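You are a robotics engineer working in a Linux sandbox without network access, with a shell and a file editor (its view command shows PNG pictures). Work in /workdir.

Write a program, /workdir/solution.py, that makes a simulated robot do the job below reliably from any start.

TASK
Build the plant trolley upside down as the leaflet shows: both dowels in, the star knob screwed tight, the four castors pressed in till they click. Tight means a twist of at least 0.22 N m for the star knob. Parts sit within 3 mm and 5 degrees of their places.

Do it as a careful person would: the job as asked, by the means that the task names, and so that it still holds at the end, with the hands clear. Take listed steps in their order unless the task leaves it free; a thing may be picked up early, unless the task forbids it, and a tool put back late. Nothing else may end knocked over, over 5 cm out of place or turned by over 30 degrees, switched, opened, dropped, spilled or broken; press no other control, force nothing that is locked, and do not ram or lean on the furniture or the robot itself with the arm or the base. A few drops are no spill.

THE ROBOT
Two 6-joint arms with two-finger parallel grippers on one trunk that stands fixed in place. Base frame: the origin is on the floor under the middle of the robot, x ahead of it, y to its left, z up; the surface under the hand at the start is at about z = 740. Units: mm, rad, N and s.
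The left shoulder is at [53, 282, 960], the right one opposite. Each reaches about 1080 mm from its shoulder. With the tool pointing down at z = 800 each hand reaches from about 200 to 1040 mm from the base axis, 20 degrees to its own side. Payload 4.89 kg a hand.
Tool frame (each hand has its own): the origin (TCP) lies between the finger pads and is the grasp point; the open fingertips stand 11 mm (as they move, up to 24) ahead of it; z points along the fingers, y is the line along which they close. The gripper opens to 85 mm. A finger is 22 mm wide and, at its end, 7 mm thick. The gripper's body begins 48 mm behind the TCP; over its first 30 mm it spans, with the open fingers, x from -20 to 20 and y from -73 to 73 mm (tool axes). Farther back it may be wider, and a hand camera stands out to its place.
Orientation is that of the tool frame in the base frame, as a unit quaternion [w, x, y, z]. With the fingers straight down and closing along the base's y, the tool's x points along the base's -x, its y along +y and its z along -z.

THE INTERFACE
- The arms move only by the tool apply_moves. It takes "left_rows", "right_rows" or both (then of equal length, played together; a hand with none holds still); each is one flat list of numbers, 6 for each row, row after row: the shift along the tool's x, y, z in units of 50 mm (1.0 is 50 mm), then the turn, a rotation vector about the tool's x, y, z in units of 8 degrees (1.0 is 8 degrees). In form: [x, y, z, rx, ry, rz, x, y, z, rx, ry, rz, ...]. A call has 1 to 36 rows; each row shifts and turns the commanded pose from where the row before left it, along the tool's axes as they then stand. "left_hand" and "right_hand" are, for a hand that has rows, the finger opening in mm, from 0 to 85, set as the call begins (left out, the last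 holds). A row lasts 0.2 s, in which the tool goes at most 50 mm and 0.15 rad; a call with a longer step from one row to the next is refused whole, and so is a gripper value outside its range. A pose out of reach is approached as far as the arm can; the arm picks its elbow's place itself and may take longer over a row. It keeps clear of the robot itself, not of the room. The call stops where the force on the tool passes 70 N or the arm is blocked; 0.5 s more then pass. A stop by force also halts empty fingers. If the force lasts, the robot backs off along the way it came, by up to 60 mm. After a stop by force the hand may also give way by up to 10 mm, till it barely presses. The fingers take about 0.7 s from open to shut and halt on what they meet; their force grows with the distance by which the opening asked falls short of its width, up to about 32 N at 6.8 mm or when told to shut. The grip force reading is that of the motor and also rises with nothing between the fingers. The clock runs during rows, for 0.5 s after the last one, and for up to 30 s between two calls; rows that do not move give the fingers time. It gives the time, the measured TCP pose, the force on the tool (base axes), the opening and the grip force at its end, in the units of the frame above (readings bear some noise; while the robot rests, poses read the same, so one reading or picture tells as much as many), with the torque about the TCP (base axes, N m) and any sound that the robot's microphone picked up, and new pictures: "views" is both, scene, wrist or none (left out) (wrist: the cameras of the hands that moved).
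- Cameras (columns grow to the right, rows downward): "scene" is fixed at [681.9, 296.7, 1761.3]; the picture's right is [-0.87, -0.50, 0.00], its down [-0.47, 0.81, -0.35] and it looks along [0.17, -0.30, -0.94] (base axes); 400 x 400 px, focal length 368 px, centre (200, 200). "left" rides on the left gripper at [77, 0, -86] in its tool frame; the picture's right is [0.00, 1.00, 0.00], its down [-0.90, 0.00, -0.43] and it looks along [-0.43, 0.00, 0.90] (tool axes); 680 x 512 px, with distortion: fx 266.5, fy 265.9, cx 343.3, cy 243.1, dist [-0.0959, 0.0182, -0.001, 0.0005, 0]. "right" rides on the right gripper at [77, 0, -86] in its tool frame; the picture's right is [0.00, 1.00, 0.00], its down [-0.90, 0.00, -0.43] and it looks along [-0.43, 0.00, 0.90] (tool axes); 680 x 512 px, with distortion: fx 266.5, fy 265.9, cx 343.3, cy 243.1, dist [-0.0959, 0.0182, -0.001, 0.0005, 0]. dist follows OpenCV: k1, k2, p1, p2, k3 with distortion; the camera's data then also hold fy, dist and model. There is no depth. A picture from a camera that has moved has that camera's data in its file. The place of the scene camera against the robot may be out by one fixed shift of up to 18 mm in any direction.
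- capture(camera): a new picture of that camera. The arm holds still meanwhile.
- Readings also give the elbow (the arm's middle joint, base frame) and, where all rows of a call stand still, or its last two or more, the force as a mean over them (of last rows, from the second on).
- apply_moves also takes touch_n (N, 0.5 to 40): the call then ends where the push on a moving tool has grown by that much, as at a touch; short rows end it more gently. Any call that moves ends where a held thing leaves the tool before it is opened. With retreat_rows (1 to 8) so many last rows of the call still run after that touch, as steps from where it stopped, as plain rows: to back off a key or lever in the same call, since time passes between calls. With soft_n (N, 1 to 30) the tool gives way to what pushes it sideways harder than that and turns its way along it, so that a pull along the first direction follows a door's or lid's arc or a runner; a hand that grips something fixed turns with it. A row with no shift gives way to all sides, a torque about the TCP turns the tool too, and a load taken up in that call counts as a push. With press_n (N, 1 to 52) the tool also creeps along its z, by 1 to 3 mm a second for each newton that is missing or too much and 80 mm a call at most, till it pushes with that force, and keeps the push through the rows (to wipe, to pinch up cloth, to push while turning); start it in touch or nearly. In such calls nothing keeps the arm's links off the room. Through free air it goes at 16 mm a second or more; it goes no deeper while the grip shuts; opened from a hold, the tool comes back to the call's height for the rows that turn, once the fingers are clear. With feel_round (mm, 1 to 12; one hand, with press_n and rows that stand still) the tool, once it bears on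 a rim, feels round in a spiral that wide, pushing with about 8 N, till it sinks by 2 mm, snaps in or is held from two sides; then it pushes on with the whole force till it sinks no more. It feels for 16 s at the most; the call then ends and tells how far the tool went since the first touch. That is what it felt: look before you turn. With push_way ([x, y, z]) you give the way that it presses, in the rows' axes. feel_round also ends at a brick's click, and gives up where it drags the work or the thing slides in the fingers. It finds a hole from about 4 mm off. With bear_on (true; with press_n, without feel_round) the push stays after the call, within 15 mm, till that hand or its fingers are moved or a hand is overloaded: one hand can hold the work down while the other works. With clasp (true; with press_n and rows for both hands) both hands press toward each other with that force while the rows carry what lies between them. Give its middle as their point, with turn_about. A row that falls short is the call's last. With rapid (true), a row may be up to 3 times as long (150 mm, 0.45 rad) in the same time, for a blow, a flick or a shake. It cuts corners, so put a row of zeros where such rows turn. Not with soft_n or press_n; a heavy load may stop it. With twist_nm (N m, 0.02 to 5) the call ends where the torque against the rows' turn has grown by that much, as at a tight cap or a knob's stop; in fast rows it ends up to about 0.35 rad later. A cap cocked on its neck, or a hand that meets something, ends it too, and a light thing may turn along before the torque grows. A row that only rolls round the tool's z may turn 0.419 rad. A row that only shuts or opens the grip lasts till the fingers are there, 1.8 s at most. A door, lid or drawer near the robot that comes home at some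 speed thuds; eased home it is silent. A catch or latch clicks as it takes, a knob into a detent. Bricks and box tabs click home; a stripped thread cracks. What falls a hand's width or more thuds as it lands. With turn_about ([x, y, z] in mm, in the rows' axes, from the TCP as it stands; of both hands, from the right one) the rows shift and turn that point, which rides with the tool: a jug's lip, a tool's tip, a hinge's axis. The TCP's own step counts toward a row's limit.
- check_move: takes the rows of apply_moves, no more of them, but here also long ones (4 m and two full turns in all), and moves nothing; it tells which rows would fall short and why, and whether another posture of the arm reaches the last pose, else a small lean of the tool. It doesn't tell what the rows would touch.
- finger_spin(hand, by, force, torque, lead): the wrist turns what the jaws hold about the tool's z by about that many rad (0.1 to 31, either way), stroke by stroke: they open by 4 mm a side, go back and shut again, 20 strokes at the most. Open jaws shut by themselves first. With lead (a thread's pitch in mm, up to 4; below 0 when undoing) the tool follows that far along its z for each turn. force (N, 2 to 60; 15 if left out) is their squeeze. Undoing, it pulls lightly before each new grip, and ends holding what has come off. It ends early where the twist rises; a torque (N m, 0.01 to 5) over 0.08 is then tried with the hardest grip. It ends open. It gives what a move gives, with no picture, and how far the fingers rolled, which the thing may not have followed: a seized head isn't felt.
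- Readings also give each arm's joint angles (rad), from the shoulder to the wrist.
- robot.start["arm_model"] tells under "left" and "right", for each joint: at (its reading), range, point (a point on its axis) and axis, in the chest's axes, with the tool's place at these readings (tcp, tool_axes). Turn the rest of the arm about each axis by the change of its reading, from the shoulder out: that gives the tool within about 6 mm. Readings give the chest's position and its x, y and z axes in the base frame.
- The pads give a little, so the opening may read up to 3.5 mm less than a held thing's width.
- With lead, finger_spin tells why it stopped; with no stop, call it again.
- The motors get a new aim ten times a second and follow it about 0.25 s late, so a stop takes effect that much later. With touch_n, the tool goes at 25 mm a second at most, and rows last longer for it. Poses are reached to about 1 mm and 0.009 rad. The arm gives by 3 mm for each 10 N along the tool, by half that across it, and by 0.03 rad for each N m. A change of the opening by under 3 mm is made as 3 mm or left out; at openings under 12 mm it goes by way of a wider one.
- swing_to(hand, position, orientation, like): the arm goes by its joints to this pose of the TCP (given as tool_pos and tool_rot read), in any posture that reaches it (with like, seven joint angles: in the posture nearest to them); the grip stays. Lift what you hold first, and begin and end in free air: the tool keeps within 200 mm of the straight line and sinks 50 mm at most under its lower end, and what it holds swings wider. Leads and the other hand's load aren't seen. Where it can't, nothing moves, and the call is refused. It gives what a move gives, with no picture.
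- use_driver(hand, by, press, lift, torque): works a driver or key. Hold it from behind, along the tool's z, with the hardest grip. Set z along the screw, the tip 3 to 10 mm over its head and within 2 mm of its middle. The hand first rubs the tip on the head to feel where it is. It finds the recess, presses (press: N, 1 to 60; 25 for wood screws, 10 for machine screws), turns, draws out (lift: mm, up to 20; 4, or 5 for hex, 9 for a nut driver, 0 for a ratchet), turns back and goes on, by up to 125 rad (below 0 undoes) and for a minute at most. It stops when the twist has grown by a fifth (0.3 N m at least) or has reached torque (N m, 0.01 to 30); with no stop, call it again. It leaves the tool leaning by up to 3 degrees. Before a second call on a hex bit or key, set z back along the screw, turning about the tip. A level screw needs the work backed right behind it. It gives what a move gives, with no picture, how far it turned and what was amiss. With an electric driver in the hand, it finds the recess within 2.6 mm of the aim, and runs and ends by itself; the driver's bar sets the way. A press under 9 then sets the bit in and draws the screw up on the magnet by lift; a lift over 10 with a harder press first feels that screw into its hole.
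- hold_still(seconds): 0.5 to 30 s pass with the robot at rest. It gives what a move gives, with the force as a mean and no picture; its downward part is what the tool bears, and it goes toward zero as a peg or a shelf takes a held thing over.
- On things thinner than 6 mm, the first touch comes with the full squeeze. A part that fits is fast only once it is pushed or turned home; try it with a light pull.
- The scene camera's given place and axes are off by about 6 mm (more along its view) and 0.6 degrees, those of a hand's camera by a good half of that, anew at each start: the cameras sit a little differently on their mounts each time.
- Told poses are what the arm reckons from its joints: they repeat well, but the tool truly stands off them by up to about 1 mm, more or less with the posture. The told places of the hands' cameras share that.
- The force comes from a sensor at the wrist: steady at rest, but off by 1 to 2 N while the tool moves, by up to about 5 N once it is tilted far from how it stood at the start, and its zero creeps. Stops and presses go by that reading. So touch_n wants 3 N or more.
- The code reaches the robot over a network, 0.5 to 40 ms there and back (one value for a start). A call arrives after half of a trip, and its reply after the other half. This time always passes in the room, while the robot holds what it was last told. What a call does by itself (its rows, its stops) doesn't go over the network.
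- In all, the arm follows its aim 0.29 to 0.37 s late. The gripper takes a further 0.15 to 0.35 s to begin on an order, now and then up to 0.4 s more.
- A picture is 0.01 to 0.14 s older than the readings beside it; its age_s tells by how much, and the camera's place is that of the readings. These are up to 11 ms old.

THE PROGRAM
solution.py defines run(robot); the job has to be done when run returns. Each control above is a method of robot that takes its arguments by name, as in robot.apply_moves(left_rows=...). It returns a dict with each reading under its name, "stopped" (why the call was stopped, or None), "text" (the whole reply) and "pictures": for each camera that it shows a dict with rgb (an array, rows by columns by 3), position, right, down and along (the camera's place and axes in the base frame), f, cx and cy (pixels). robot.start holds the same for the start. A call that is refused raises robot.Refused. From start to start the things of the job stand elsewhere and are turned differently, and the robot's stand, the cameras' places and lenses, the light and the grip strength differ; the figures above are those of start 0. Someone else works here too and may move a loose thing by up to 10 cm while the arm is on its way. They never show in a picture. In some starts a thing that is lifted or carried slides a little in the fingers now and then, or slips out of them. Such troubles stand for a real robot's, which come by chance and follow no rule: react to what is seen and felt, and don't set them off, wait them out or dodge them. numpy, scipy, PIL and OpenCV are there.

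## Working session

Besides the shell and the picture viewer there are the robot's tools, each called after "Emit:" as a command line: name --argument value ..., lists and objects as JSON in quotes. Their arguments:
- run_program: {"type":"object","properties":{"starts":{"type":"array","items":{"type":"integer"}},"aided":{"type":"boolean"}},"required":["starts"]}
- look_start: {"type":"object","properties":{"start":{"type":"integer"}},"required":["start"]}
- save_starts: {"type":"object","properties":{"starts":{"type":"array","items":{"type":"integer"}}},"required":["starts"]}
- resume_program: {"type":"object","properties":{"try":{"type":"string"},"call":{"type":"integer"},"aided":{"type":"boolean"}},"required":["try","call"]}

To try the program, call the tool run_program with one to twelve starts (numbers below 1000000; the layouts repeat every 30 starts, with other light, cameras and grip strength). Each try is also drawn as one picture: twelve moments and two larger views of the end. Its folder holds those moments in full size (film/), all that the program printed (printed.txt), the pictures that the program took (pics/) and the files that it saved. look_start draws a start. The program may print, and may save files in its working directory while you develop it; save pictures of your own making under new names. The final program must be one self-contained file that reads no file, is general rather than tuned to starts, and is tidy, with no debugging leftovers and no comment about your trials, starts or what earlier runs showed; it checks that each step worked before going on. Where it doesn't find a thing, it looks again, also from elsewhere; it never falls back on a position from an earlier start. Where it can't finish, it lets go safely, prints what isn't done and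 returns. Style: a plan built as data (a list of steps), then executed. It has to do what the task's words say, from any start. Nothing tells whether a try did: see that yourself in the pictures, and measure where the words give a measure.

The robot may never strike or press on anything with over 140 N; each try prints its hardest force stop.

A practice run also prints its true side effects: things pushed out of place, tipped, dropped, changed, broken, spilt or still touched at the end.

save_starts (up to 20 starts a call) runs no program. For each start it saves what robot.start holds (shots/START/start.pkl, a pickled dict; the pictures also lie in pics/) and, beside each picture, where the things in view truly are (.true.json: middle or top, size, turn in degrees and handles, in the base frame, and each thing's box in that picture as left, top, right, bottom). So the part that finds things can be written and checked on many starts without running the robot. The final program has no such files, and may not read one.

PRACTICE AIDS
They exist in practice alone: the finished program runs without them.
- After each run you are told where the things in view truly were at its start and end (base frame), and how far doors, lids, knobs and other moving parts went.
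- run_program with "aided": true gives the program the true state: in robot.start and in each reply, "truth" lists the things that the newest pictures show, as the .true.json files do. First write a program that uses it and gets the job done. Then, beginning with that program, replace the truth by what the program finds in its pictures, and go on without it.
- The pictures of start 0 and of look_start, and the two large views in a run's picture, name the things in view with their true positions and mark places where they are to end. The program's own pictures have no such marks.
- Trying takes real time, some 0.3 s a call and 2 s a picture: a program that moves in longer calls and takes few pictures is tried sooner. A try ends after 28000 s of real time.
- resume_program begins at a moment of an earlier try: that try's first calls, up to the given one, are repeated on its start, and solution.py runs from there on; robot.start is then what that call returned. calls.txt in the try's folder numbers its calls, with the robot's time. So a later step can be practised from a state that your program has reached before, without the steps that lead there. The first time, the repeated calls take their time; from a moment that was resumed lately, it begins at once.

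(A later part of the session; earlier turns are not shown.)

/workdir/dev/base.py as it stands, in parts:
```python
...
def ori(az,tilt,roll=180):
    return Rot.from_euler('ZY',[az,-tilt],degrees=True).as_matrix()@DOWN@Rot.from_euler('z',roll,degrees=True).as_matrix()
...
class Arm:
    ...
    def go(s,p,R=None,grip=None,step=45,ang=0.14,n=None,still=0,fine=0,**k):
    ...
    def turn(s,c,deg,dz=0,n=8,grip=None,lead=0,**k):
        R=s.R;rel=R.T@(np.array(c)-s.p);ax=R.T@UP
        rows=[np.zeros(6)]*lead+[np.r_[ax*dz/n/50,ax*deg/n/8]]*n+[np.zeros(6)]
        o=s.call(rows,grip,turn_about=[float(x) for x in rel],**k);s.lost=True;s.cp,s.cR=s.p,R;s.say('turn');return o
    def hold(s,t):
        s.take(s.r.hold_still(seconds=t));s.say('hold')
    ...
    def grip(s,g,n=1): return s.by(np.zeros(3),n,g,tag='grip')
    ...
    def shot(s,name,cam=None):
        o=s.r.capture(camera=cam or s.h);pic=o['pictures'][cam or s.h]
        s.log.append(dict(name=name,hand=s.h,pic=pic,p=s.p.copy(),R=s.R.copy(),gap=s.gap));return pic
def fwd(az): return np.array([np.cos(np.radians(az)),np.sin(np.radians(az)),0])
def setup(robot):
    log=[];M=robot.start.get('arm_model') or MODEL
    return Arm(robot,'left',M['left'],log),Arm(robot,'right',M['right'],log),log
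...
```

```bash
cd /workdir; ls; ls runs dev; cat dev/base.py
```

```text
dev
kin.py
pics
runs
shots
solution.py
start0
truth.py
dev:
ba.py
base.py
c1.py
c2.py
c3.py
e1.py
e2.py
e3.py
e4.py
e5.py
e6.py
e7.py
mont.py
r1.py
vis0.py

runs:
002_start1
004_start0
005_start0
006_start0
007_start0
008_start0
009_start0
010_start0
011_start0
import numpy as np, cv2, pickle
from scipy.spatial.transform import Rotation as Rot
np.set_printoptions(precision=2,suppress=True,linewidth=170)
DOWN=np.diag([-1.,1,-1]); UP=np.array([0,0,1.])
def rv(v): return Rot.from_rotvec(v).as_matrix()
def vr(R): return Rot.from_matrix(R).as_rotvec()
def ori(az,tilt,roll=180):
    return Rot.from_euler('ZY',[az,-tilt],degrees=True).as_matrix()@DOWN@Rot.from_euler('z',roll,degrees=True).as_matrix()
def quat(R):
    x,y,z,w=Rot.from_matrix(R).as_quat(); return [w,x,y,z]
IDX=[0,1,3,4,5,6]
class Arm:
    def __init__(s,robot,h,model,log):
        s.r=robot;s.h=h;s.m=model;s.log=log
        s.take(robot.start); s.aimR=s.R.copy(); s.lost=False; s.cp,s.cR=s.p.copy(),s.R.copy()
    def take(s,o):
        h=s.h;s.o=o
        s.p=np.array(o[h+'_tool_pos'],float);w,x,y,z=o[h+'_tool_rot'];s.R=Rot.from_quat([x,y,z,w]).as_matrix()
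        s.q=np.array(o[h+'_joint angles']);s.F=np.array(o[h+'_contact_force']);s.T=np.array(o[h+'_ft_torque']);s.gap=o[h+'_finger_gap'];s.gf=o[h+'_grip_force']
    def fk(s,q):
        m=s.m;R=np.eye(3);t=np.array([0,0,960.]);A=[];P=[]
        for i in IDX:
            a=np.array(m['axis'][i]);p=np.array(m['point'][i]);A.append(R@a);P.append(R@p+t)
            Ri=rv(a/np.linalg.norm(a)*(q[i]-m['at'][i]));t=t+R@(p-Ri@p);R=R@Ri
        return R@np.array(m['tcp'])+t,R@np.array(m['tool_axes']).T,np.array(A),np.array(P)
    def ik(s,p,R,q0):
        q=np.array(q0,float)
        for it in range(60):
            a,B,A,P=s.fk(q);e=np.r_[p-a,300*vr(R@B.T)]
            if np.linalg.norm(e)<0.05:return q
            J=np.vstack([np.cross(A,a-P).T,300*A.T]);dq=np.linalg.solve(J.T@J+10*np.eye(6),J.T@e)
            q[IDX]+=dq*min(1,0.4/abs(dq).max());q[3]=max(q[3],0.05)
        return None
    def rows(s,p,R,step=45,ang=0.14,n=None):
        w=vr(s.cR.T@R);n=n or max(1,int(np.ceil(max(np.linalg.norm(p-s.cp)/step,np.linalg.norm(w)/ang))))
        out=[]
        for i in range(n):
            Ri=s.cR@rv(w*i/n);out.append(np.r_[Ri.T@(p-s.cp)/n/50,np.degrees(w/n)/8])
        return out
    def call(s,rows,grip=None,**k):
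        a={s.h+'_rows':[float(x) for r in rows for x in r]}
        if grip is not None:a[s.h+'_hand']=float(grip)
        o=s.r.apply_moves(**a,**k);s.take(o);return o
    def go(s,p,R=None,grip=None,step=45,ang=0.14,n=None,still=0,fine=0,**k):
        p=np.array(p,float);R=s.aimR if R is None else R;s.aimR=R
        if s.lost: s.cp,s.cR=s.p.copy(),s.R.copy();s.lost=False
        for it in range(1+fine):
            if it: s.cp=p+.7*(s.p-p);s.cR=rv(.7*vr(s.R@R.T))@R
            rows=s.rows(p,R,step,ang,n)+[np.zeros(6)]*(2 if fine else still)
            for i in range(0,len(rows),36):
                o=s.call(rows[i:i+36],grip,**k)
                if o['stopped']:s.lost=True;break
            s.cp,s.cR=p,R;s.say('go')
            if o['stopped'] or np.linalg.norm(s.p-p)<.35 and np.linalg.norm(vr(s.R@R.T))<.004:break
        return o
    def glide(s,p,R,q6):
        p=np.array(p,float);q0=np.array(s.m['at']);q0[6]=q6;q1=s.ik(p,R,q0);qa=s.ik(s.p,s.R,s.q)
        if s.lost: s.cp,s.cR=s.p.copy(),s.R.copy();s.lost=False
        n=int(np.abs(q1-qa)[IDX].dot([22,20,12,7.5,7.5,7.5]))+1;rows=[]
        for i in range(1,n+1):
            a,B=s.fk(qa+(q1-qa)*i/n)[:2];B=Rot.from_matrix(B).as_matrix()
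            if i==n:a,B=p,R
            rows+=s.rows(a,B);s.cp,s.cR=a,B
        for i in range(0,len(rows),36):s.call(rows[i:i+36])
        s.aimR=R;s.say('glide')
    def turn(s,c,deg,dz=0,n=8,grip=None,lead=0,**k):
        R=s.R;rel=R.T@(np.array(c)-s.p);ax=R.T@UP
        rows=[np.zeros(6)]*lead+[np.r_[ax*dz/n/50,ax*deg/n/8]]*n+[np.zeros(6)]
        o=s.call(rows,grip,turn_about=[float(x) for x in rel],**k);s.lost=True;s.cp,s.cR=s.p,R;s.say('turn');return o
    def hold(s,t):
        s.take(s.r.hold_still(seconds=t));s.say('hold')
    def by(s,d,n=1,grip=None,still=0,tag='by',**k):
        s.cp,s.cR=s.p+d,s.R.copy();s.lost=True
        o=s.call([np.r_[s.R.T@np.array(d,float)/n/50,0,0,0]]*n+[np.zeros(6)]*still,grip,**k);s.say(tag);return o
    def grip(s,g,n=1): return s.by(np.zeros(3),n,g,tag='grip')
    def press(s,f,n=5,**k): return s.by(np.zeros(3),n,tag=f'press{f}',press_n=f,push_way=[float(x) for x in s.R.T@-UP],**k)
    def say(s,tag):
        s.n=getattr(s.r,'ncall',0)
        x={k:v for k,v in s.o.items() if not k.startswith(('left_','right_','chest','stopped')) and 'joints allow' not in k and k not in('clock','text','pictures')}
        print(f"{s.o['clock']:6.1f} {s.h[0]} {tag} p{np.round(s.p,1)} e{np.round(s.p-s.cp,1)} er{np.round(np.degrees(vr(s.R@s.cR.T)),1)} F{s.F} T{s.T} gap {s.gap} gf {s.gf} q{s.q[[3,6]]}",(s.o['stopped'] or '')[:70],str(x or '')[:150])
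    def swing(s,p,R,q6):
        p=np.array(p,float);q0=np.array(s.m['at']);q0[6]=q6
        q=s.ik(p,R,q0);print('like',q)
        o=s.r.swing_to(hand=s.h,position=[float(x) for x in p],orientation=[float(x) for x in quat(R)],like=[float(x) for x in q]);s.take(o);s.cp,s.cR=p,R;s.aimR=R;s.lost=False;s.say('swing')
    def shot(s,name,cam=None):
        o=s.r.capture(camera=cam or s.h);pic=o['pictures'][cam or s.h]
        s.log.append(dict(name=name,hand=s.h,pic=pic,p=s.p.copy(),R=s.R.copy(),gap=s.gap));return pic
def fwd(az): return np.array([np.cos(np.radians(az)),np.sin(np.radians(az)),0])
def setup(robot):
    log=[];M=robot.start.get('arm_model') or MODEL
    return Arm(robot,'left',M['left'],log),Arm(robot,'right',M['right'],log),log
MODEL={'left': {'at': [0.04957, 0.33249, 0.0, 1.54723, 1.87972, 1.57062, 0.04957], 'range': [[-2.96706, 2.96706], [-1.65806, 1.95477], [0.0, 0.0], [0.03491, 2.86234], [-1.15192, 4.76475], [-2.96706, 2.96706], [-3.05433, 3.05433]], 'point': [[60.0, 420.0, 0.0], [53.2, 282.2, 0.0], [53.2, 282.2, 0.0], [198.2, 406.1, 401.7], [571.2, 387.6, 282.5], [564.9, 260.8, 282.5], [664.8, 255.8, 182.5]], 'axis': [[0.0, 0.0, -1.0], [0.0496, 0.9988, 0.0], [0.0, 0.0, 0.0], [0.0496, 0.9988, 0.0], [-0.0496, -0.9988, 0.0], [0.9988, -0.0496, -0.0002], [0.0002, 0.0002, 1.0]], 'slides': [False, False, False, False, False, False, False], 'tcp': [664.7, 255.7, 40.4], 'tool_axes': [[-1.0, 0.0001, 0.0002], [0.0001, 1.0, -0.0002], [-0.0002, -0.0002, -1.0]]}, 'right': {'at': [-0.16441, 0.25098, 0.0, 1.59418, 1.84621, 1.57254, -0.16493], 'range': [[-2.96706, 2.96706], [-1.65806, 1.95477], [0.0, 0.0], [0.03491, 2.86234], [-1.15192, 4.76475], [-2.96706, 2.96706], [-3.05433, 3.05433]], 'point': [[60.0, -420.0, 0.0], [82.6, -283.9, 0.0], [82.6, -283.9, 0.0], [165.3, -430.4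, 411.7], [537.6, -492.1, 305.5], [558.3, -366.8, 305.5], [657.1, -383.4, 205.6]], 'axis': [[0.0, 0.0, 1.0], [0.1636, 0.9865, 0.0], [0.0, 0.0, 0.0], [0.1636, 0.9865, 0.0], [-0.1636, -0.9865, 0.0], [-0.9865, 0.1636, -0.001], [0.0007, -0.0019, -1.0]], 'slides': [False, False, False, False, False, False, False], 'tcp': [657.2, -383.7, 63.5], 'tool_axes': [[-1.0, -0.0005, -0.0007], [-0.0005, 1.0, -0.0019], [0.0007, -0.0019, -1.0]]}}
```

```bash
cd /workdir; cat dev/e7.py; echo ------; cat dev/e6.py; echo ------; cat dev/vis0.py; echo -----; cat dev/mont.py; echo ----; cat dev/r1.py
```

```text
def run(robot):
    L,Rr,log=setup(robot)
    try:
        c=np.array([964.5,40,810]);z0=L.p[2]
        L.turn(c,-60)
        L.by(4*UP,2,still=2)
        L.by(3*UP,2,still=2)
        L.by(-3*UP,2,still=2)
        L.grip(54,2);L.shot('first')
        L.turn(c,60);L.by(0*UP,still=1)
        for k in range(30):
            L.grip(0)
            o=L.turn(c,-60,dz=-0.2,n=10,twist_nm=0.2)
            if o['stopped']:break
            L.turn(c,60,grip=54,lead=4)
        L.hold(.5)
        L.shot('end')
    finally:
        pickle.dump(log,open('log.pkl','wb'))
------
def run(robot):
    L,Rr,log=setup(robot)
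    try:
        R=ori(0,35)
        L.glide([820,150,1020],R,-2.9);L.shot('swung')
        c=np.array([965-40.5,40,775]);t=c-R@[-11,0,21.5]
        L.go(t+[0,45,60],R);L.shot('side')
        L.go(t+[0,0,45]);L.shot('hov')
        L.go(t+[0,0,24],step=15,still=2);L.shot('hov2')
        for k in range(6):
            L.by(-5*UP,3,still=2)
            if L.F[2]>6:break
        L.shot('down')
        L.press(15,5)
        L.by(6*UP);L.grip(56)
        L.by(70*UP,4,still=3);L.shot('after')
        L.glide([850,100,950],ori(-60,45),2.6)
        R=ori(-60,45);g=np.array([850,-130,758])-1*fwd(-60)-R@[-11,0,21.5]
        L.go(g+50*UP,R,grip=56);L.shot('knob')
        L.go(g,step=15,still=2)
        L.grip(0);L.shot('shut')
        L.by(80*UP,4,still=2);L.shot('held')
        R=ori(-24,45);t=np.array([965,40,800])-1*fwd(-24)-R@[-11,0,21.5]
        L.go(t+[-30,20,35],R);L.shot('side')
        L.go(t+[0,0,35]);L.go(t+[0,0,4],step=15,still=2);L.shot('hov')
        for k in range(6):
            L.by(-2*UP,2,still=2)
            if L.F[2]>4:break
        L.shot('down')
    finally:
        pickle.dump(log,open('log.pkl','wb'))
------
import numpy as np,cv2,pickle
from scipy.spatial.transform import Rotation as Rot
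from scipy.optimize import least_squares
from scipy.ndimage import map_coordinates
np.set_printoptions(precision=2,suppress=True,linewidth=170)
def rv(v): return Rot.from_rotvec(v).as_matrix()
def cam(pic,m=np.zeros(6)):
    A=np.array([pic['right'],pic['down'],pic['along']]).T;u,_,v=np.linalg.svd(A);A=u@v
    return np.array(pic['position'])+A@m[:3],A@rv(m[3:6])
def proj(pic,P,m=np.zeros(6)):
    c,A=cam(pic,m);X=(np.asarray(P,float)-c)@A;x=X[...,0]/X[...,2];y=X[...,1]/X[...,2]
    k1,k2,p1,p2,k3=pic.get('dist',np.zeros(5));r=x*x+y*y;g=1+r*(k1+r*(k2+r*k3))
    return np.stack([pic['f']*(x*g+2*p1*x*y+p2*(r+2*x*x))+pic['cx'],pic.get('fy',pic['f'])*(y*g+p1*(r+2*y*y)+2*p2*x*y)+pic['cy']],-1)
def ortho(pic,x0,x1,y0,y1,z,s,m=np.zeros(6)):
    X,Y=np.meshgrid(np.arange(x1,x0,-s),np.arange(y1,y0,-s),indexing='ij')
    uv=proj(pic,np.stack([X,Y,X*0+z],-1),m).astype(np.float32)
    return cv2.remap(pic['rgb'],uv[...,0],uv[...,1],cv2.INTER_CUBIC)
def hole(pic,uv,r):
    g=cv2.GaussianBlur(pic['rgb'].astype(np.float32).sum(2),(0,0),0.6)
    u,v=np.round(uv).astype(int);w=int(r*1.5+9)
    if u<w or v<w or u>679-w or v>511-w:return None
    p=g[v-w:v+w+1,u-w:u+w+1];s=cv2.GaussianBlur(p,(0,0),r*.5)-cv2.GaussianBlur(p,(0,0),r*1.3);j,i=np.unravel_index(s.argmin(),s.shape)
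    c=np.array([u-w+i,v-w+j],float);a=np.linspace(0,2*np.pi,32,endpoint=False);d=np.stack([np.cos(a),np.sin(a)],1);t=np.arange(r*.3,r*1.8,.1)
    for it in range(3):
        S=c+d[:,None]*t[None,:,None];pr=map_coordinates(g,[S[...,1],S[...,0]],order=3,mode='nearest');k=np.diff(pr,axis=1).argmax(1);E=c+d*(t[k]+.05)[:,None]
        e=cv2.fitEllipse(E.astype(np.float32));c=np.array(e[0])
    return c,e[1]
-----
import sys,pickle,numpy as np,cv2
log=pickle.load(open(sys.argv[1]+'/log.pkl','rb'));idx=[int(x) for x in sys.argv[3:]] or range(len(log));nc=int(sys.argv[2])
ims=[]
for i in idx:
    im=cv2.resize(log[i]['pic']['rgb'][:,:,::-1],(680,512)).copy();cv2.putText(im,f"{i} {log[i]['name']}",(5,20),0,0.6,(0,255,0),2);ims.append(im)
while len(ims)%nc:ims.append(ims[0]*0)
cv2.imwrite('/tmp/m.png',np.vstack([np.hstack(ims[i:i+nc]) for i in range(0,len(ims),nc)]))
----
from base import *
class R_: start=pickle.load(open('/workdir/shots/0/start.pkl','rb'))
L,Rr,_=setup(R_)
def q(A,p,R):
    q0=np.array(A.m['at']);q0[6]=2.2;r=A.ik(np.array(p,float),R,q0)
    return '  --  -- ' if r is None else f'{r[3]:.2f}/{r[6]:+.2f}'
if __name__=='__main__':
    log=pickle.load(open('/workdir/runs/005_start0/log.pkl','rb'))
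    for e in log[:8]:print((e['pic']['position']-e['p'])@e['R'],e['pic']['along']@e['R']*10)
    print('lower batten: corner at g from centre')
    for g in(30,45,60,75,90):
        print(g,[q(L,np.array([965,40+g,772.5+30])-ori(-90,t)@[-11,0,22],ori(-90,t)) for t in(30,35,40,45,50,55,60,65)])
    print('knob')
    for t in(25,30,35,40,45,50):print(t,[q(L,np.array([965,40,797])-8*fwd(az)-ori(az,t)@[-11,0,22],ori(az,t)) for az in(-100,-90,-80,-70,-60,-45,-30,-20,0,20,30,40)])
    print('far castor, pad centre(10 ahead of tcp) on point')
    for P in[(1079,40,822),(1070,40,812),(1051,40,822)]:
      for A,azs in((L,(0,-21,-30)),(Rr,(25,35))):
        for az in azs:print(P,A.h,az,[q(A,np.array(P)-ori(az,t)@[0,0,14],ori(az,t)) for t in(40,45,50,55,60,65,70)])
```

View /workdir/start0/pics/000_scene.png

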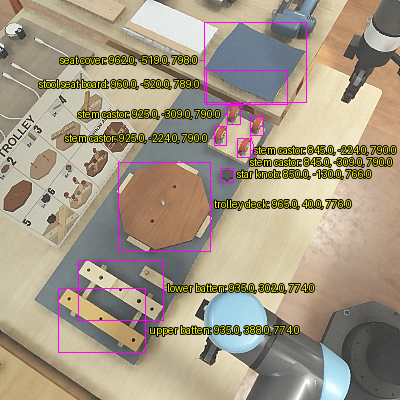

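```bash
cd /workdir; tail -30 runs/011_start0/printed.txt | cut -c1-260; tail -5 runs/011_start0/calls.txt | cut -c1-200; python3 -c "
import pickle
for r in ['004','005','006','007','009','010','011']:
    l=pickle.load(open(f'runs/{r}_start0/log.pkl','rb'))
    print(r,[(i,e['name'],e.get('hand')) if isinstance(e,dict) else (i,type(e)) for i,e in enumerate(l)])
"; cat shots/0/pics/*scene*.true.json | head -c 3000
```

```text
 291.4 l grip p[958.4  43.1 822.4] e[-0.1 -0.3  0.1] er[ 0.  -0.  -0.1] F[-0.3 -1.3  0.9] T[ 0.14  0.06 -0.04] gap 35.7 gf 31.9 q[0.98 2.99]  
 294.3 l turn p[963.8  47.5 822.2] e[0. 0. 0.] er[ -0.   0. -60.] F[0.4 0.  5.2] T[ 0.28  0.   -0.04] gap 35.7 gf 31.5 q[0.38 1.81]  
 298.0 l turn p[958.   43.1 822.2] e[0. 0. 0.] er[ 0. -0. 60.] F[-0.2 -0.1  0.8] T[ 0.12  0.   -0.03] gap 54.3 gf 0.1 q[0.98 2.99]  
 299.9 l grip p[957.9  43.1 822.2] e[-0.1  0.   0. ] er[0. 0. 0.] F[ 0.  -0.3  0.3] T[ 0.1  -0.02 -0.04] gap 35.7 gf 31.2 q[0.98 2.99]  
 302.8 l turn p[963.7  46.9 821.8] e[0. 0. 0.] er[  0.   -0.  -60.1] F[ 0.9 -0.7  5.2] T[ 0.28  0.17 -0.05] gap 35.7 gf 31.6 q[0.39 1.81]  
 306.4 l turn p[958.   42.9 821.4] e[0. 0. 0.] er[ 0.1  0.  60.1] F[ 0.3 -0.5  1.1] T[ 0.17  0.09 -0.02] gap 54.3 gf 0.1 q[0.98 2.99]  
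 308.3 l grip p[958.   42.9 821.8] e[0.  0.  0.4] er[0. 0. 0.] F[ 0.3 -0.8  0.8] T[ 0.18  0.09 -0.02] gap 35.7 gf 31.4 q[0.98 2.99]  
 311.2 l turn p[963.8  46.6 822. ] e[0. 0. 0.] er[ -0.1  -0.1 -59.9] F[-0.4 -1.   2.1] T[ 0.38 -0.04  0.01] gap 35.7 gf 31.4 q[0.39 1.81]  
 315.1 l turn p[958.7  42.6 822.4] e[0. 0. 0.] er[ 0.2  0.  60.1] F[ 0.7 -0.3  0.9] T[ 0.15  0.13 -0.05] gap 54.3 gf 0.0 q[0.98 2.99]  
 317.2 l grip p[958.7  42.5 822.3] e[ 0.  -0.1 -0.1] er[0. 0. 0.] F[ 0.  -1.1  0.9] T[0.16 0.06 0.01] gap 35.7 gf 32.4 q[0.98 2.99]  
 320.1 l turn p[963.8  46.7 822. ] e[0. 0. 0.] er[ -0.1   0.  -60.2] F[-0.6 -1.1  4.4] T[ 0.36  0.01 -0.04] gap 35.7 gf 31.6 q[0.39 1.81]  
 323.9 l turn p[958.7  42.7 822.1] e[0. 0. 0.] er[-0.1 -0.2 60.1] F[-0.1 -0.7  1.7] T[0.21 0.12 0.01] gap 54.3 gf 0.1 q[0.98 2.99]  
 325.4 l grip p[958.7  42.7 822.3] e[0.  0.  0.2] er[0. 0. 0.] F[-0.4 -0.8  1.9] T[ 0.17  0.12 -0.05] gap 35.7 gf 31.1 q[0.98 2.99]  
 328.3 l turn p[963.8  46.9 822. ] e[0. 0. 0.] er[ -0.3   0.2 -60.3] F[-0.8 -0.8  5. ] T[ 0.35 -0.04  0.02] gap 35.7 gf 31.7 q[0.39 1.81]  
 332.1 l turn p[957.9  42.7 821.6] e[0. 0. 0.] er[-0.3 -0.1 60.4] F[ 0.6 -0.7  1.1] T[ 0.18  0.12 -0.02] gap 54.3 gf 0.1 q[0.98 3.  ]  
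 334.1 l grip p[957.9  43.  821.7] e[0.  0.3 0.1] er[ 0.1 -0.   0. ] F[-0.2  0.3  1.3] T[ 0.09  0.05 -0.06] gap 35.7 gf 31.5 q[0.98 3.  ]  
 336.9 l turn p[963.8  46.6 821.8] e[0. 0. 0.] er[ -0.1   0.  -59.9] F[-1.6 -0.6  2.1] T[ 0.37 -0.09  0.05] gap 35.7 gf 31.2 q[0.41 1.82]  
 340.6 l turn p[958.3  42.4 821.4] e[0. 0. 0.] er[ 0.1 -0.2 59.7] F[-0.1  0.2  0.8] T[ 0.09  0.03 -0.08] gap 54.3 gf 0.1 q[0.98 2.99]  
 342.7 l grip p[958.3  42.2 821.4] e[ 0.  -0.2  0. ] er[0. 0. 0.] F[0.1 0.4 0.8] T[ 0.07  0.01 -0.11] gap 35.7 gf 31.3 q[0.98 2.99]  
 345.6 l turn p[963.6  46.4 821.4] e[0. 0. 0.] er[ -0.1   0.  -60. ] F[-0.8 -0.6  2.4] T[ 0.36 -0.02 -0.01] gap 35.7 gf 32.4 q[0.41 1.81]  
 349.2 l turn p[958.4  43.6 822. ] e[0. 0. 0.] er[ 0.2  0.  59.8] F[ 0.6 -0.7  0.5] T[ 0.17  0.06 -0.03] gap 54.3 gf 0.0 q[0.98 2.99]  
 350.7 l grip p[958.1  42.4 821.9] e[-0.3 -1.2 -0.1] er[ 0.   0.1 -0. ] F[0.4 0.4 1.7] T[ 0.15  0.16 -0.09] gap 35.7 gf 32.0 q[0.98 2.99]  
 353.6 l turn p[963.6  47.  821.9] e[0. 0. 0.] er[ -0.1  -0.  -59.9] F[ 1.6 -1.6  2.6] T[ 0.33 -0.01 -0.04] gap 35.7 gf 31.2 q[0.41 1.81]  
 357.5 l turn p[957.8  43.1 821.8] e[0. 0. 0.] er[-0.3 -0.1 60. ] F[-0.3  0.   1.5] T[ 0.13  0.09 -0.03] gap 54.3 gf 0.0 q[0.99 3.  ]  
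 359.4 l grip p[957.7  43.  821.9] e[-0.1 -0.1  0.1] er[0.1 0.  0.2] F[-0.5 -0.3  1.9] T[0.21 0.1  0.01] gap 35.7 gf 31.3 q[0.99 3.  ]  
 362.2 l turn p[964.   47.2 821.8] e[0. 0. 0.] er[ -0.2   0.1 -60.2] F[-3.4 -1.1  2.1] T[ 0.42 -0.03  0.  ] gap 35.7 gf 32.1 q[0.39 1.81]  
 365.9 l turn p[958.3  43.4 821.4] e[0. 0. 0.] er[ 0.3 -0.  60.1] F[ 0.3 -0.6  1.6] T[0.21 0.13 0.02] gap 54.3 gf 0.0 q[0.99 2.99]  
 367.8 l grip p[958.2  43.1 821.7] e[-0.1 -0.3  0.3] er[0. 0. 0.] F[ 0.4 -0.8  1.7] T[0.22 0.19 0.01] gap 35.7 gf 30.8 q[0.99 2.99]  
 370.9 l turn p[963.8  46.9 821.6] e[0. 0. 0.] er[  0.    0.1 -60.1] F[-2.5 -0.5  2.3] T[ 0.36 -0.15  0.11] gap 35.7 gf 31.5 q[0.4  1.81] stopped in row 11 (left hand): the torque grew by the amount asked; th 
 371.9 l hold p[963.8  46.9 821.6] e[0. 0. 0.] er[  0.    0.1 -60.1] F[-2.8 -0.9  2.3] T[ 0.37 -0.16  0.12] gap 35.7 gf 31.1 q[0.4  1.81]  
198 365.9 s apply_moves
199 367.8 s apply_moves
200 370.9 s apply_moves
201 371.9 s hold_still
202 372.0 s capture
004 [(0, 'over', 'left'), (1, 'batt', 'left'), (2, 'batt2', 'left'), (3, 'dowel', 'left'), (4, 'deck', 'left'), (5, 'deck2', 'left'), (6, 'leaf', 'left'), (7, 'leaf2', 'left'), (8, 'side', 'left'), (9, 'over', 'right'), (10, 'cast', 'right'), (11, 'knob', 'right'), (12, 'side', 'right')]
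005 [(0, 'pre', 'left'), (1, 'at', 'left'), (2, 'shut', 'left'), (3, 'held', 'left'), (4, 'hov', 'left'), (5, 'hov2', 'left'), (6, 'touch', 'left'), (7, 'pressed', 'left'), (8, 'after', 'left'), (9, 'pre', 'left'), (10, 'at', 'left'), (11, 'shut', 'left'), (12, 'held', 'left'), (13, 'hov', 'left'), (14, 'hov2', 'left'), (15, 'touch', 'left'), (16, 'pressed', 'left'), (17, 'after', 'left')]
006 [(0, 'after', 'left'), (1, 'after', 'left'), (2, 'batt', 'left'), (3, 'pre', 'left'), (4, 'at', 'left'), (5, 'shut', 'left'), (6, 'held', 'left'), (7, 'side', 'left'), (8, 'hov', 'left'), (9, 'hov2', 'left'), (10, 'down', 'left')]
007 [(0, 'batt', 'left'), (1, 'pre', 'left'), (2, 'at', 'left'), (3, 'shut', 'left'), (4, 'held', 'left'), (5, 'side', 'left'), (6, 'hov', 'left'), (7, 'hov2', 'left')]
009 [(0, 'down', 'left'), (1, 'pressed', 'left'), (2, 'after', 'left'), (3, 'pre', 'left'), (4, 'shut', 'left'), (5, 'held', 'left')]
010 [(0, 'swung', 'left'), (1, 'side', 'left'), (2, 'hov', 'left'), (3, 'hov2', 'left'), (4, 'down', 'left'), (5, 'after', 'left'), (6, 'knob', 'left'), (7, 'shut', 'left'), (8, 'held', 'left'), (9, 'side', 'left'), (10, 'hov', 'left'), (11, 'down', 'left')]
011 [(0, 'first', 'left'), (1, 'end', 'left')]
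{"time_s": 0.0, "things": [{"name": "lower batten", "centre": [935.0, 302.0, 774.0], "size": [240.0, 40.0, 18.0], "yaw": 0.0, "tilt": 0, "foot_top_z": [765.0, 783.0], "box": [78, 260, 163, 320]}, {"name": "upper batten", "centre": [935.0, 388.0, 774.0], "size": [240.0, 40.0, 18.0], "yaw": 0.0, "tilt": 0, "foot_top_z": [765.0, 783.0], "box": [58, 288, 145, 352]}, {"name": "locating dowel", "centre": [840.0, 230.0, 768.0], "size": [10.0, 10.0, 26.0], "yaw": -90.0, "tilt": 0, "foot_top_z": [755.0, 781.0]}, {"name": "locating dowel", "centre": [900.0, 230.0, 768.0], "size": [10.0, 10.0, 26.0], "yaw": -90.0, "tilt": 0, "foot_top_z": [755.0, 781.0]}, {"name": "star knob", "centre": [850.0, -130.0, 766.0], "size": [41.0, 36.0, 23.0], "yaw": 0.0, "tilt": 0, "foot_top_z": [755.0, 778.0], "box": [221, 168, 233, 182]}, {"name": "stem castor", "centre": [845.0, -224.0, 790.0], "size": [45.0, 28.0, 66.0], "yaw": -90.0, "tilt": 0, "foot_top_z": [757.0, 823.0], "box": [237, 138, 250, 157]}, {"name": "stem castor", "centre": [845.0, -309.0, 790.0], "size": [45.0, 28.0, 66.0], "yaw": -90.0, "tilt": 0, "foot_top_z": [757.0, 823.0], "box": [250, 116, 263, 135]}, {"name": "stem castor", "centre": [925.0, -224.0, 790.0], "size": [45.0, 28.0, 66.0], "yaw": -90.0, "tilt": 0, "foot_top_z": [757.0, 823.0], "box": [214, 126, 226, 145]}, {"name": "stem castor", "centre": [925.0, -309.0, 790.0], "size": [45.0, 28.0, 66.0], "yaw": -90.0, "tilt": 0, "foot_top_z": [757.0, 823.0], "box": [227, 105, 240, 124]}, {"name": "seat cover", "centre": [962.0, -519.0, 798.0], "corners": [[1087.0, -409.0, 799.0], [839.0, -404.0, 799.0], [832.0, -636.0, 799.0], [1080.0, -641.0, 799.0]], "top_z": 799.0, "own_corners": [[832.0, -636.0, 799.0], [1080.0, -641.0, 799.0], [1087.0, -409.0, 799.0], [839.0, -404.0, 799.0]],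 "lies_open": 1.0, "box": [204, 22, 306, 102]}, {"name": "stool seat board", "centre": [960.0, -520.0, 789.0], "size": [240.0, 220.0, 18.0], "yaw": 0.0, "tilt": 0, "foot_top_z": [780.0, 798.0], "box": [206, 70, 287, 104]}, {"name": "trolley deck", "centre": [965.0, 40.0, 776.0], "size": [250.0, 250.0, 42.0], "yaw": -90.0, "tilt": 0, "foot_top_z": [755.0, 797.0], "box": [118, 162, 210, 251]}]}
```

```bash
cd /workdir; python3 - <<'E'
import json,glob
seen={}
for s in range(30):
    t=json.load(open(glob.glob(f'shots/{s}/pics/*scene*.true.json')[0]))
    k=tuple((x['name'],tuple(x['centre']),x.get('yaw')) for x in t['things'] if x['name'] not in('seat cover','stool seat board'))
    seen.setdefault(tuple(sorted(k)),[]).append(s)
for k,v in seen.items():print(v,len(k))
E
cat > dev/e8.py <<'E'
def run(robot):
    L,Rr,log=setup(robot)
    try:
        c=np.array([964.5,40,810])
        A,B=ori(-24,45),ori(-84,45)
        def at(az,z): return np.array([964.8,40,z])-1*fwd(az)-ori(az,45)@[-11,0,21.5]
        L.grip(54,2)
        z=798.5
        for k in range(20):
            L.lost=True
            L.go(at(-24,z),A,still=1)
            L.grip(0);T0=L.T.copy()
            o=L.turn(c,-60,n=10,twist_nm=0.45)
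            print('   tz',L.T[2]+np.cross(L.p-c,L.F)[2]/1000, 'az',np.degrees(np.arctan2(L.R[1,2],L.R[0,2])))
            if o['stopped']:break
            L.grip(54,2);z-=0.1
        print(o['text'])
        L.hold(.5)
        L.shot('end')
    finally:
        pickle.dump(log,open('log.pkl','wb'))
E
cat dev/base.py dev/e8.py > solution.py
```

```text
[0, 3, 17] 10
[1, 2, 4, 5, 6, 7, 8, 9, 10, 11, 12, 13, 15, 16, 18, 19, 20, 22, 23, 24, 25, 26, 27, 28, 29] 9
[14, 21] 11
```

Emit:
resume_program --try "runs/011_start0" --call 202

```text
start 0: the program ran to its end; ended at 497 s after 58 calls; force stops 0; side effects: tro knob is still touched; picture: runs/012_start0/film.png
truly, at the start (base frame, mm): lower batten middle [935.0, 302.0, 774.0], turned 0.0 degrees; upper batten middle [935.0, 388.0, 774.0], turned 0.0 degrees; locating dowel middle [840.0, 230.0, 768.0], turned -90.0 degrees; locating dowel middle [900.0, 230.0, 768.0], turned -90.0 degrees; star knob middle [850.0, -130.0, 766.0], turned 0.0 degrees; stem castor middle [845.0, -224.0, 790.0], turned -90.0 degrees; stem castor middle [845.0, -309.0, 790.0], turned -90.0 degrees; stem castor middle [925.0, -224.0, 790.0], turned -90.0 degrees; stem castor middle [925.0, -309.0, 790.0], turned -90.0 degrees; seat cover middle [962.0, -519.0, 798.0], its own corners [[832.0, -636.0, 799.0], [1080.0, -641.0, 799.0], [1087.0, -409.0, 799.0], [839.0, -404.0, 799.0]], 100% lying open; stool seat board middle [960.0, -520.0, 789.0], turned 0.0 degrees; trolley deck middle [965.0, 40.0, 776.0], turned -90.0 degrees
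truly, at the end (base frame, mm): lower batten middle [966.0, 39.0, 779.0], turned -92.0 degrees; upper batten middle [966.0, 39.0, 779.0], turned -3.0 degrees; locating dowel middle [964.0, -20.0, 773.0], turned -82.0 degrees; star knob middle [965.0, 40.0, 799.0], turned 7.0 degrees; stem castor middle [845.0, -224.0, 790.0], turned -90.0 degrees; stem castor middle [845.0, -309.0, 790.0], turned -90.0 degrees; stem castor middle [925.0, -224.0, 790.0], turned -90.0 degrees; stem castor middle [925.0, -309.0, 790.0], turned -90.0 degrees; trolley deck middle [965.0, 40.0, 776.0], turned -91.0 degrees; trolley kit board middle [965.0, 40.0, 756.0], turned -90.0 degrees; trolley leaflet middle [1254.0, 88.0, 873.0], turned -90.0 degrees; seat cover middle [962.0, -519.0, 798.0], its own corners [[832.0, -636.0, 799.0], [1080.0, -641.0, 799.0], [1087.0, -409.0, 799.0], [839.0, -404.0, 799.0]], 100% lying open; stool seat board middle [960.0, -520.0, 789.0], turned 0.0 degrees
.1  0.  ] gap 35.7 gf 31.9 q[0.99 3.  ]  
 478.8 l turn p[963.5  48.3 820.6] e[0. 0. 0.] er[  0.1  -0.  -60.2] F[ 1.1 -1.7  1.7] T[ 0.3  -0.12  0.09] gap 35.7 gf 32.2 q[0.41 1.82]  
   tz 0.08257 az -84.08017242399814
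 480.5 l grip p[963.5  48.3 820.6] e[0. 0. 0.] er[0. 0. 0.] F[-1.1 -1.5  1.4] T[ 0.34 -0.08  0.06] gap 54.3 gf 0.1 q[0.41 1.82]  
 482.9 l go p[957.8  43.5 820.7] e[0.7 0.1 0.4] er[-0.3  0.1 -0.3] F[0.  0.2 1.4] T[ 0.13  0.08 -0.08] gap 54.3 gf 0.1 q[0.98 3.  ]  
 485.1 l grip p[957.6  43.4 820.7] e[-0.2 -0.1  0. ] er[-0.1 -0.   0.2] F[1.1 0.1 3.3] T[ 0.    0.01 -0.08] gap 35.7 gf 31.6 q[0.98 3.01]  
 487.9 l turn p[964.   48.1 820.7] e[0. 0. 0.] er[  0.4  -0.  -59.8] F[-1.1 -1.3  5.8] T[ 0.3  -0.18  0.08] gap 35.7 gf 31.8 q[0.4  1.83]  
   tz 0.08956 az -84.01812165693912
 489.4 l grip p[963.9  48.  819.7] e[-0.1 -0.1 -1. ] er[0. 0. 0.] F[-0.7 -0.9  2.2] T[ 0.37 -0.02  0.02] gap 54.3 gf 0.1 q[0.4  1.83]  
 491.9 l go p[957.2  43.2 820.8] e[ 0.1 -0.2  0.6] er[-0.   0.4  0.1] F[ 0.3 -1.4  0.7] T[0.25 0.06 0.04] gap 54.3 gf 0.1 q[0.98 3.  ]  
 494.0 l grip p[957.2  43.4 821. ] e[0.  0.2 0.2] er[ 0.1 -0.  -0.1] F[ 0.3 -1.3  0.9] T[0.27 0.06 0.08] gap 35.7 gf 31.4 q[0.98 3.  ]  
 495.9 l turn p[960.   46.7 821. ] e[0. 0. 0.] er[ -0.1  -0.1 -30.4] F[0.3 0.2 3.4] T[ 0.31  0.37 -0.43] gap 35.7 gf 31.9 q[0.87 2.49] stopped in row 6 (left hand): the torque grew by the amount asked; the 
   tz -0.43291 az -54.3859429341814
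clock: 495.9
left_tool_pos: [960.0, 46.7, 821.0]
left_tool_rot: [0.174, 0.823, -0.422, 0.338]
left_contact_force: [0.3, 0.2, 3.4]
left_ft_torque: [0.31, 0.37, -0.43]
left_finger_gap: 35.7
left_grip_force: 31.9
left_joint angles: [0.124, 1.185, 0.0, 0.869, 2.646, 1.03, 2.489]
left_elbow: [450.1, 363.9, 1120.0]
right_tool_pos: [657.2, -383.0, 1023.3]
right_tool_rot: [0.0, 0.0, 1.0, -0.001]
right_contact_force: [0.1, -0.2, -0.2]
right_ft_torque: [0.02, 0.0, 0.01]
right_finger_gap: 85.2
right_grip_force: 0.1
right_joint angles: [-0.164, 0.251, 0.0, 1.595, 1.847, 1.573, -0.164]
right_elbow: [165.0, -430.0, 1372.0]
left joints allow a turn about the tool's z of: [5.411, -0.524]
chest position: [0.0, 0.2, 960.0]
chest axes: [[1.0, 0.0001, 0.0], [-0.0001, 1.0, -0.0001], [0.0, 0.0001, 1.0]]
stopped in row 6 (left hand): the torque grew by the amount asked; the commanded pose is now the measured one
 496.9 l hold p[960.2  46.5 821. ] e[ 0.2 -0.2  0. ] er[  0.    0.1 -29.6] F[ 0.  -2.   1.8] T[ 0.39 -0.36 -0.01] gap 35.7 gf 31.5 q[0.87 2.5 ]
```

```bash
cd /workdir; grep -E "turn|tz" runs/012_start0/printed.txt | cut -c1-200 | head -40; ls runs/012_start0; rm -f /tmp/m.png; python3 dev/mont.py runs/012_start0 1
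```

```text
 380.9 l turn p[963.8  48.3 821.8] e[0. 0. 0.] er[ -0.1   0.1 -59.9] F[ 0.3 -0.5  5.5] T[ 0.35 -0.08  0.11] gap 35.7 gf 32.2 q[0.41 1.83]  
   tz 0.10786000000000003 az -84.14473904925568
 389.7 l turn p[963.5  48.1 821.9] e[0. 0. 0.] er[ -0.2  -0.1 -60.1] F[ 1.1 -0.6  2.7] T[ 0.27 -0.04  0.03] gap 35.7 gf 31.7 q[0.4  1.82]  
   tz 0.021689999999999997 az -84.29142066065195
 398.6 l turn p[964.   48.9 821. ] e[0. 0. 0.] er[  0.    0.  -60.2] F[ 0.1 -0.7  2.5] T[ 0.29 -0.03  0.03] gap 35.7 gf 31.8 q[0.41 1.82]  
   tz 0.02946 az -83.83505703787031
 407.5 l turn p[963.8  48.7 821.3] e[0. 0. 0.] er[  0.1   0.  -59.8] F[ 0.  -0.8  2.7] T[ 0.4  -0.04  0.02] gap 35.7 gf 31.9 q[0.41 1.83]  
   tz 0.020560000000000037 az -83.67151799836056
 416.2 l turn p[963.8  48.  821.5] e[0. 0. 0.] er[ -0.1  -0.  -60. ] F[ 0.7 -1.1  5.1] T[ 0.39 -0.11  0.14] gap 35.7 gf 31.7 q[0.41 1.83]  
   tz 0.13517000000000007 az -83.95270364143671
 425.3 l turn p[963.6  48.9 821.8] e[0. 0. 0.] er[ -0.   -0.  -59.9] F[-0.3 -2.2  5.8] T[ 0.54 -0.03  0.04] gap 35.7 gf 31.4 q[0.42 1.83]  
   tz 0.044649999999999954 az -83.56010232016538
 434.2 l turn p[963.6  47.6 822. ] e[0. 0. 0.] er[ -0.    0.1 -60.3] F[ 1.5 -1.6  4.4] T[0.34 0.04 0.01] gap 35.7 gf 31.3 q[0.39 1.81]  
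   tz 3.999999999996194e-05 az -84.53888746469994
 443.2 l turn p[963.9  48.4 821.2] e[0. 0. 0.] er[ -0.    0.1 -60. ] F[ 0.2 -0.8  5.2] T[ 0.36 -0.01  0.02] gap 35.7 gf 32.0 q[0.41 1.83]  
   tz 0.018800000000000018 az -83.75913519663041
 451.9 l turn p[963.8  48.  821.7] e[0. 0. 0.] er[ -0.1   0.  -60.1] F[ 1.2 -0.2  2.2] T[ 0.35  0.02 -0.01] gap 35.7 gf 31.7 q[0.4  1.82]  
   tz -0.01945999999999999 az -84.21682942292857
 460.8 l turn p[963.5  48.1 820.3] e[0. 0. 0.] er[ -0.   -0.  -59.9] F[ 1.2 -0.8  3.8] T[ 0.53  0.04 -0.01] gap 35.7 gf 31.8 q[0.43 1.83]  
   tz -0.01892 az -83.51459737605187
 469.7 l turn p[963.7  47.7 820.5] e[0. 0. 0.] er[ -0.   -0.  -59.7] F[ 0.2 -0.7  3.2] T[ 0.43 -0.03 -0.02] gap 35.7 gf 32.1 q[0.41 1.83]  
   tz -0.020980000000000033 az -83.90501500920028
 478.8 l turn p[963.5  48.3 820.6] e[0. 0. 0.] er[  0.1  -0.  -60.2] F[ 1.1 -1.7  1.7] T[ 0.3  -0.12  0.09] gap 35.7 gf 32.2 q[0.41 1.82]  
   tz 0.08257 az -84.08017242399814
 487.9 l turn p[964.   48.1 820.7] e[0. 0. 0.] er[  0.4  -0.  -59.8] F[-1.1 -1.3  5.8] T[ 0.3  -0.18  0.08] gap 35.7 gf 31.8 q[0.4  1.83]  
   tz 0.08956 az -84.01812165693912
 495.9 l turn p[960.   46.7 821. ] e[0. 0. 0.] er[ -0.1  -0.1 -30.4] F[0.3 0.2 3.4] T[ 0.31  0.37 -0.43] gap 35.7 gf 31.9 q[0.87 2.49] stopped in row 6 (left hand): the torque grew by the amount asked
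   tz -0.43291 az -54.3859429341814
left joints allow a turn about the tool's z of: [5.411, -0.524]
calls.txt
film
film.png
log.pkl
pics
printed.txt
solution.py
```

View /tmp/m.png

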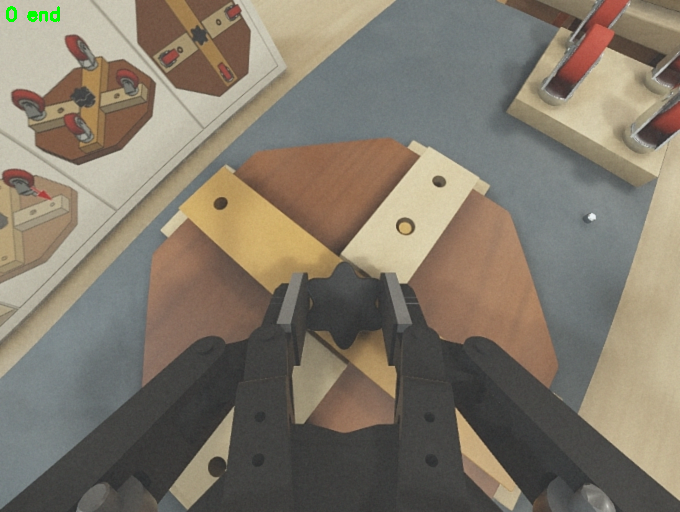

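```bash
cd /workdir; tail -6 runs/012_start0/calls.txt
cat > dev/e9.py <<'E'
def run(robot):
    L,Rr,log=setup(robot)
    try:
        c=np.array([964.8,40,810])
        def at(az,z): return np.array([964.8,40,z])-1*fwd(az)-ori(az,45)@[-11,0,21.5]
        for az in np.arange(-27,-85,-3.):
            L.go(at(az,797.2),ori(az,45),still=3)
            print('   tz %.2f az %.1f'%(L.T[2]+np.cross(L.p-c,L.F)[2]/1000,np.degrees(np.arctan2(L.R[1,2],L.R[0,2]))), L.R.T@L.T)
            if L.T[2]>1.5:break
        L.hold(.5)
        L.shot('end')
        L.grip(54,3)
        L.hold(.5)
        L.shot('end')
    finally:
        pickle.dump(log,open('log.pkl','wb'))
E
cat dev/base.py dev/e9.py > solution.py
```

```text
255 489.4 s apply_moves
256 491.9 s apply_moves
257 494.0 s apply_moves
258 495.9 s apply_moves
259 496.9 s hold_still
260 497.0 s capture
```

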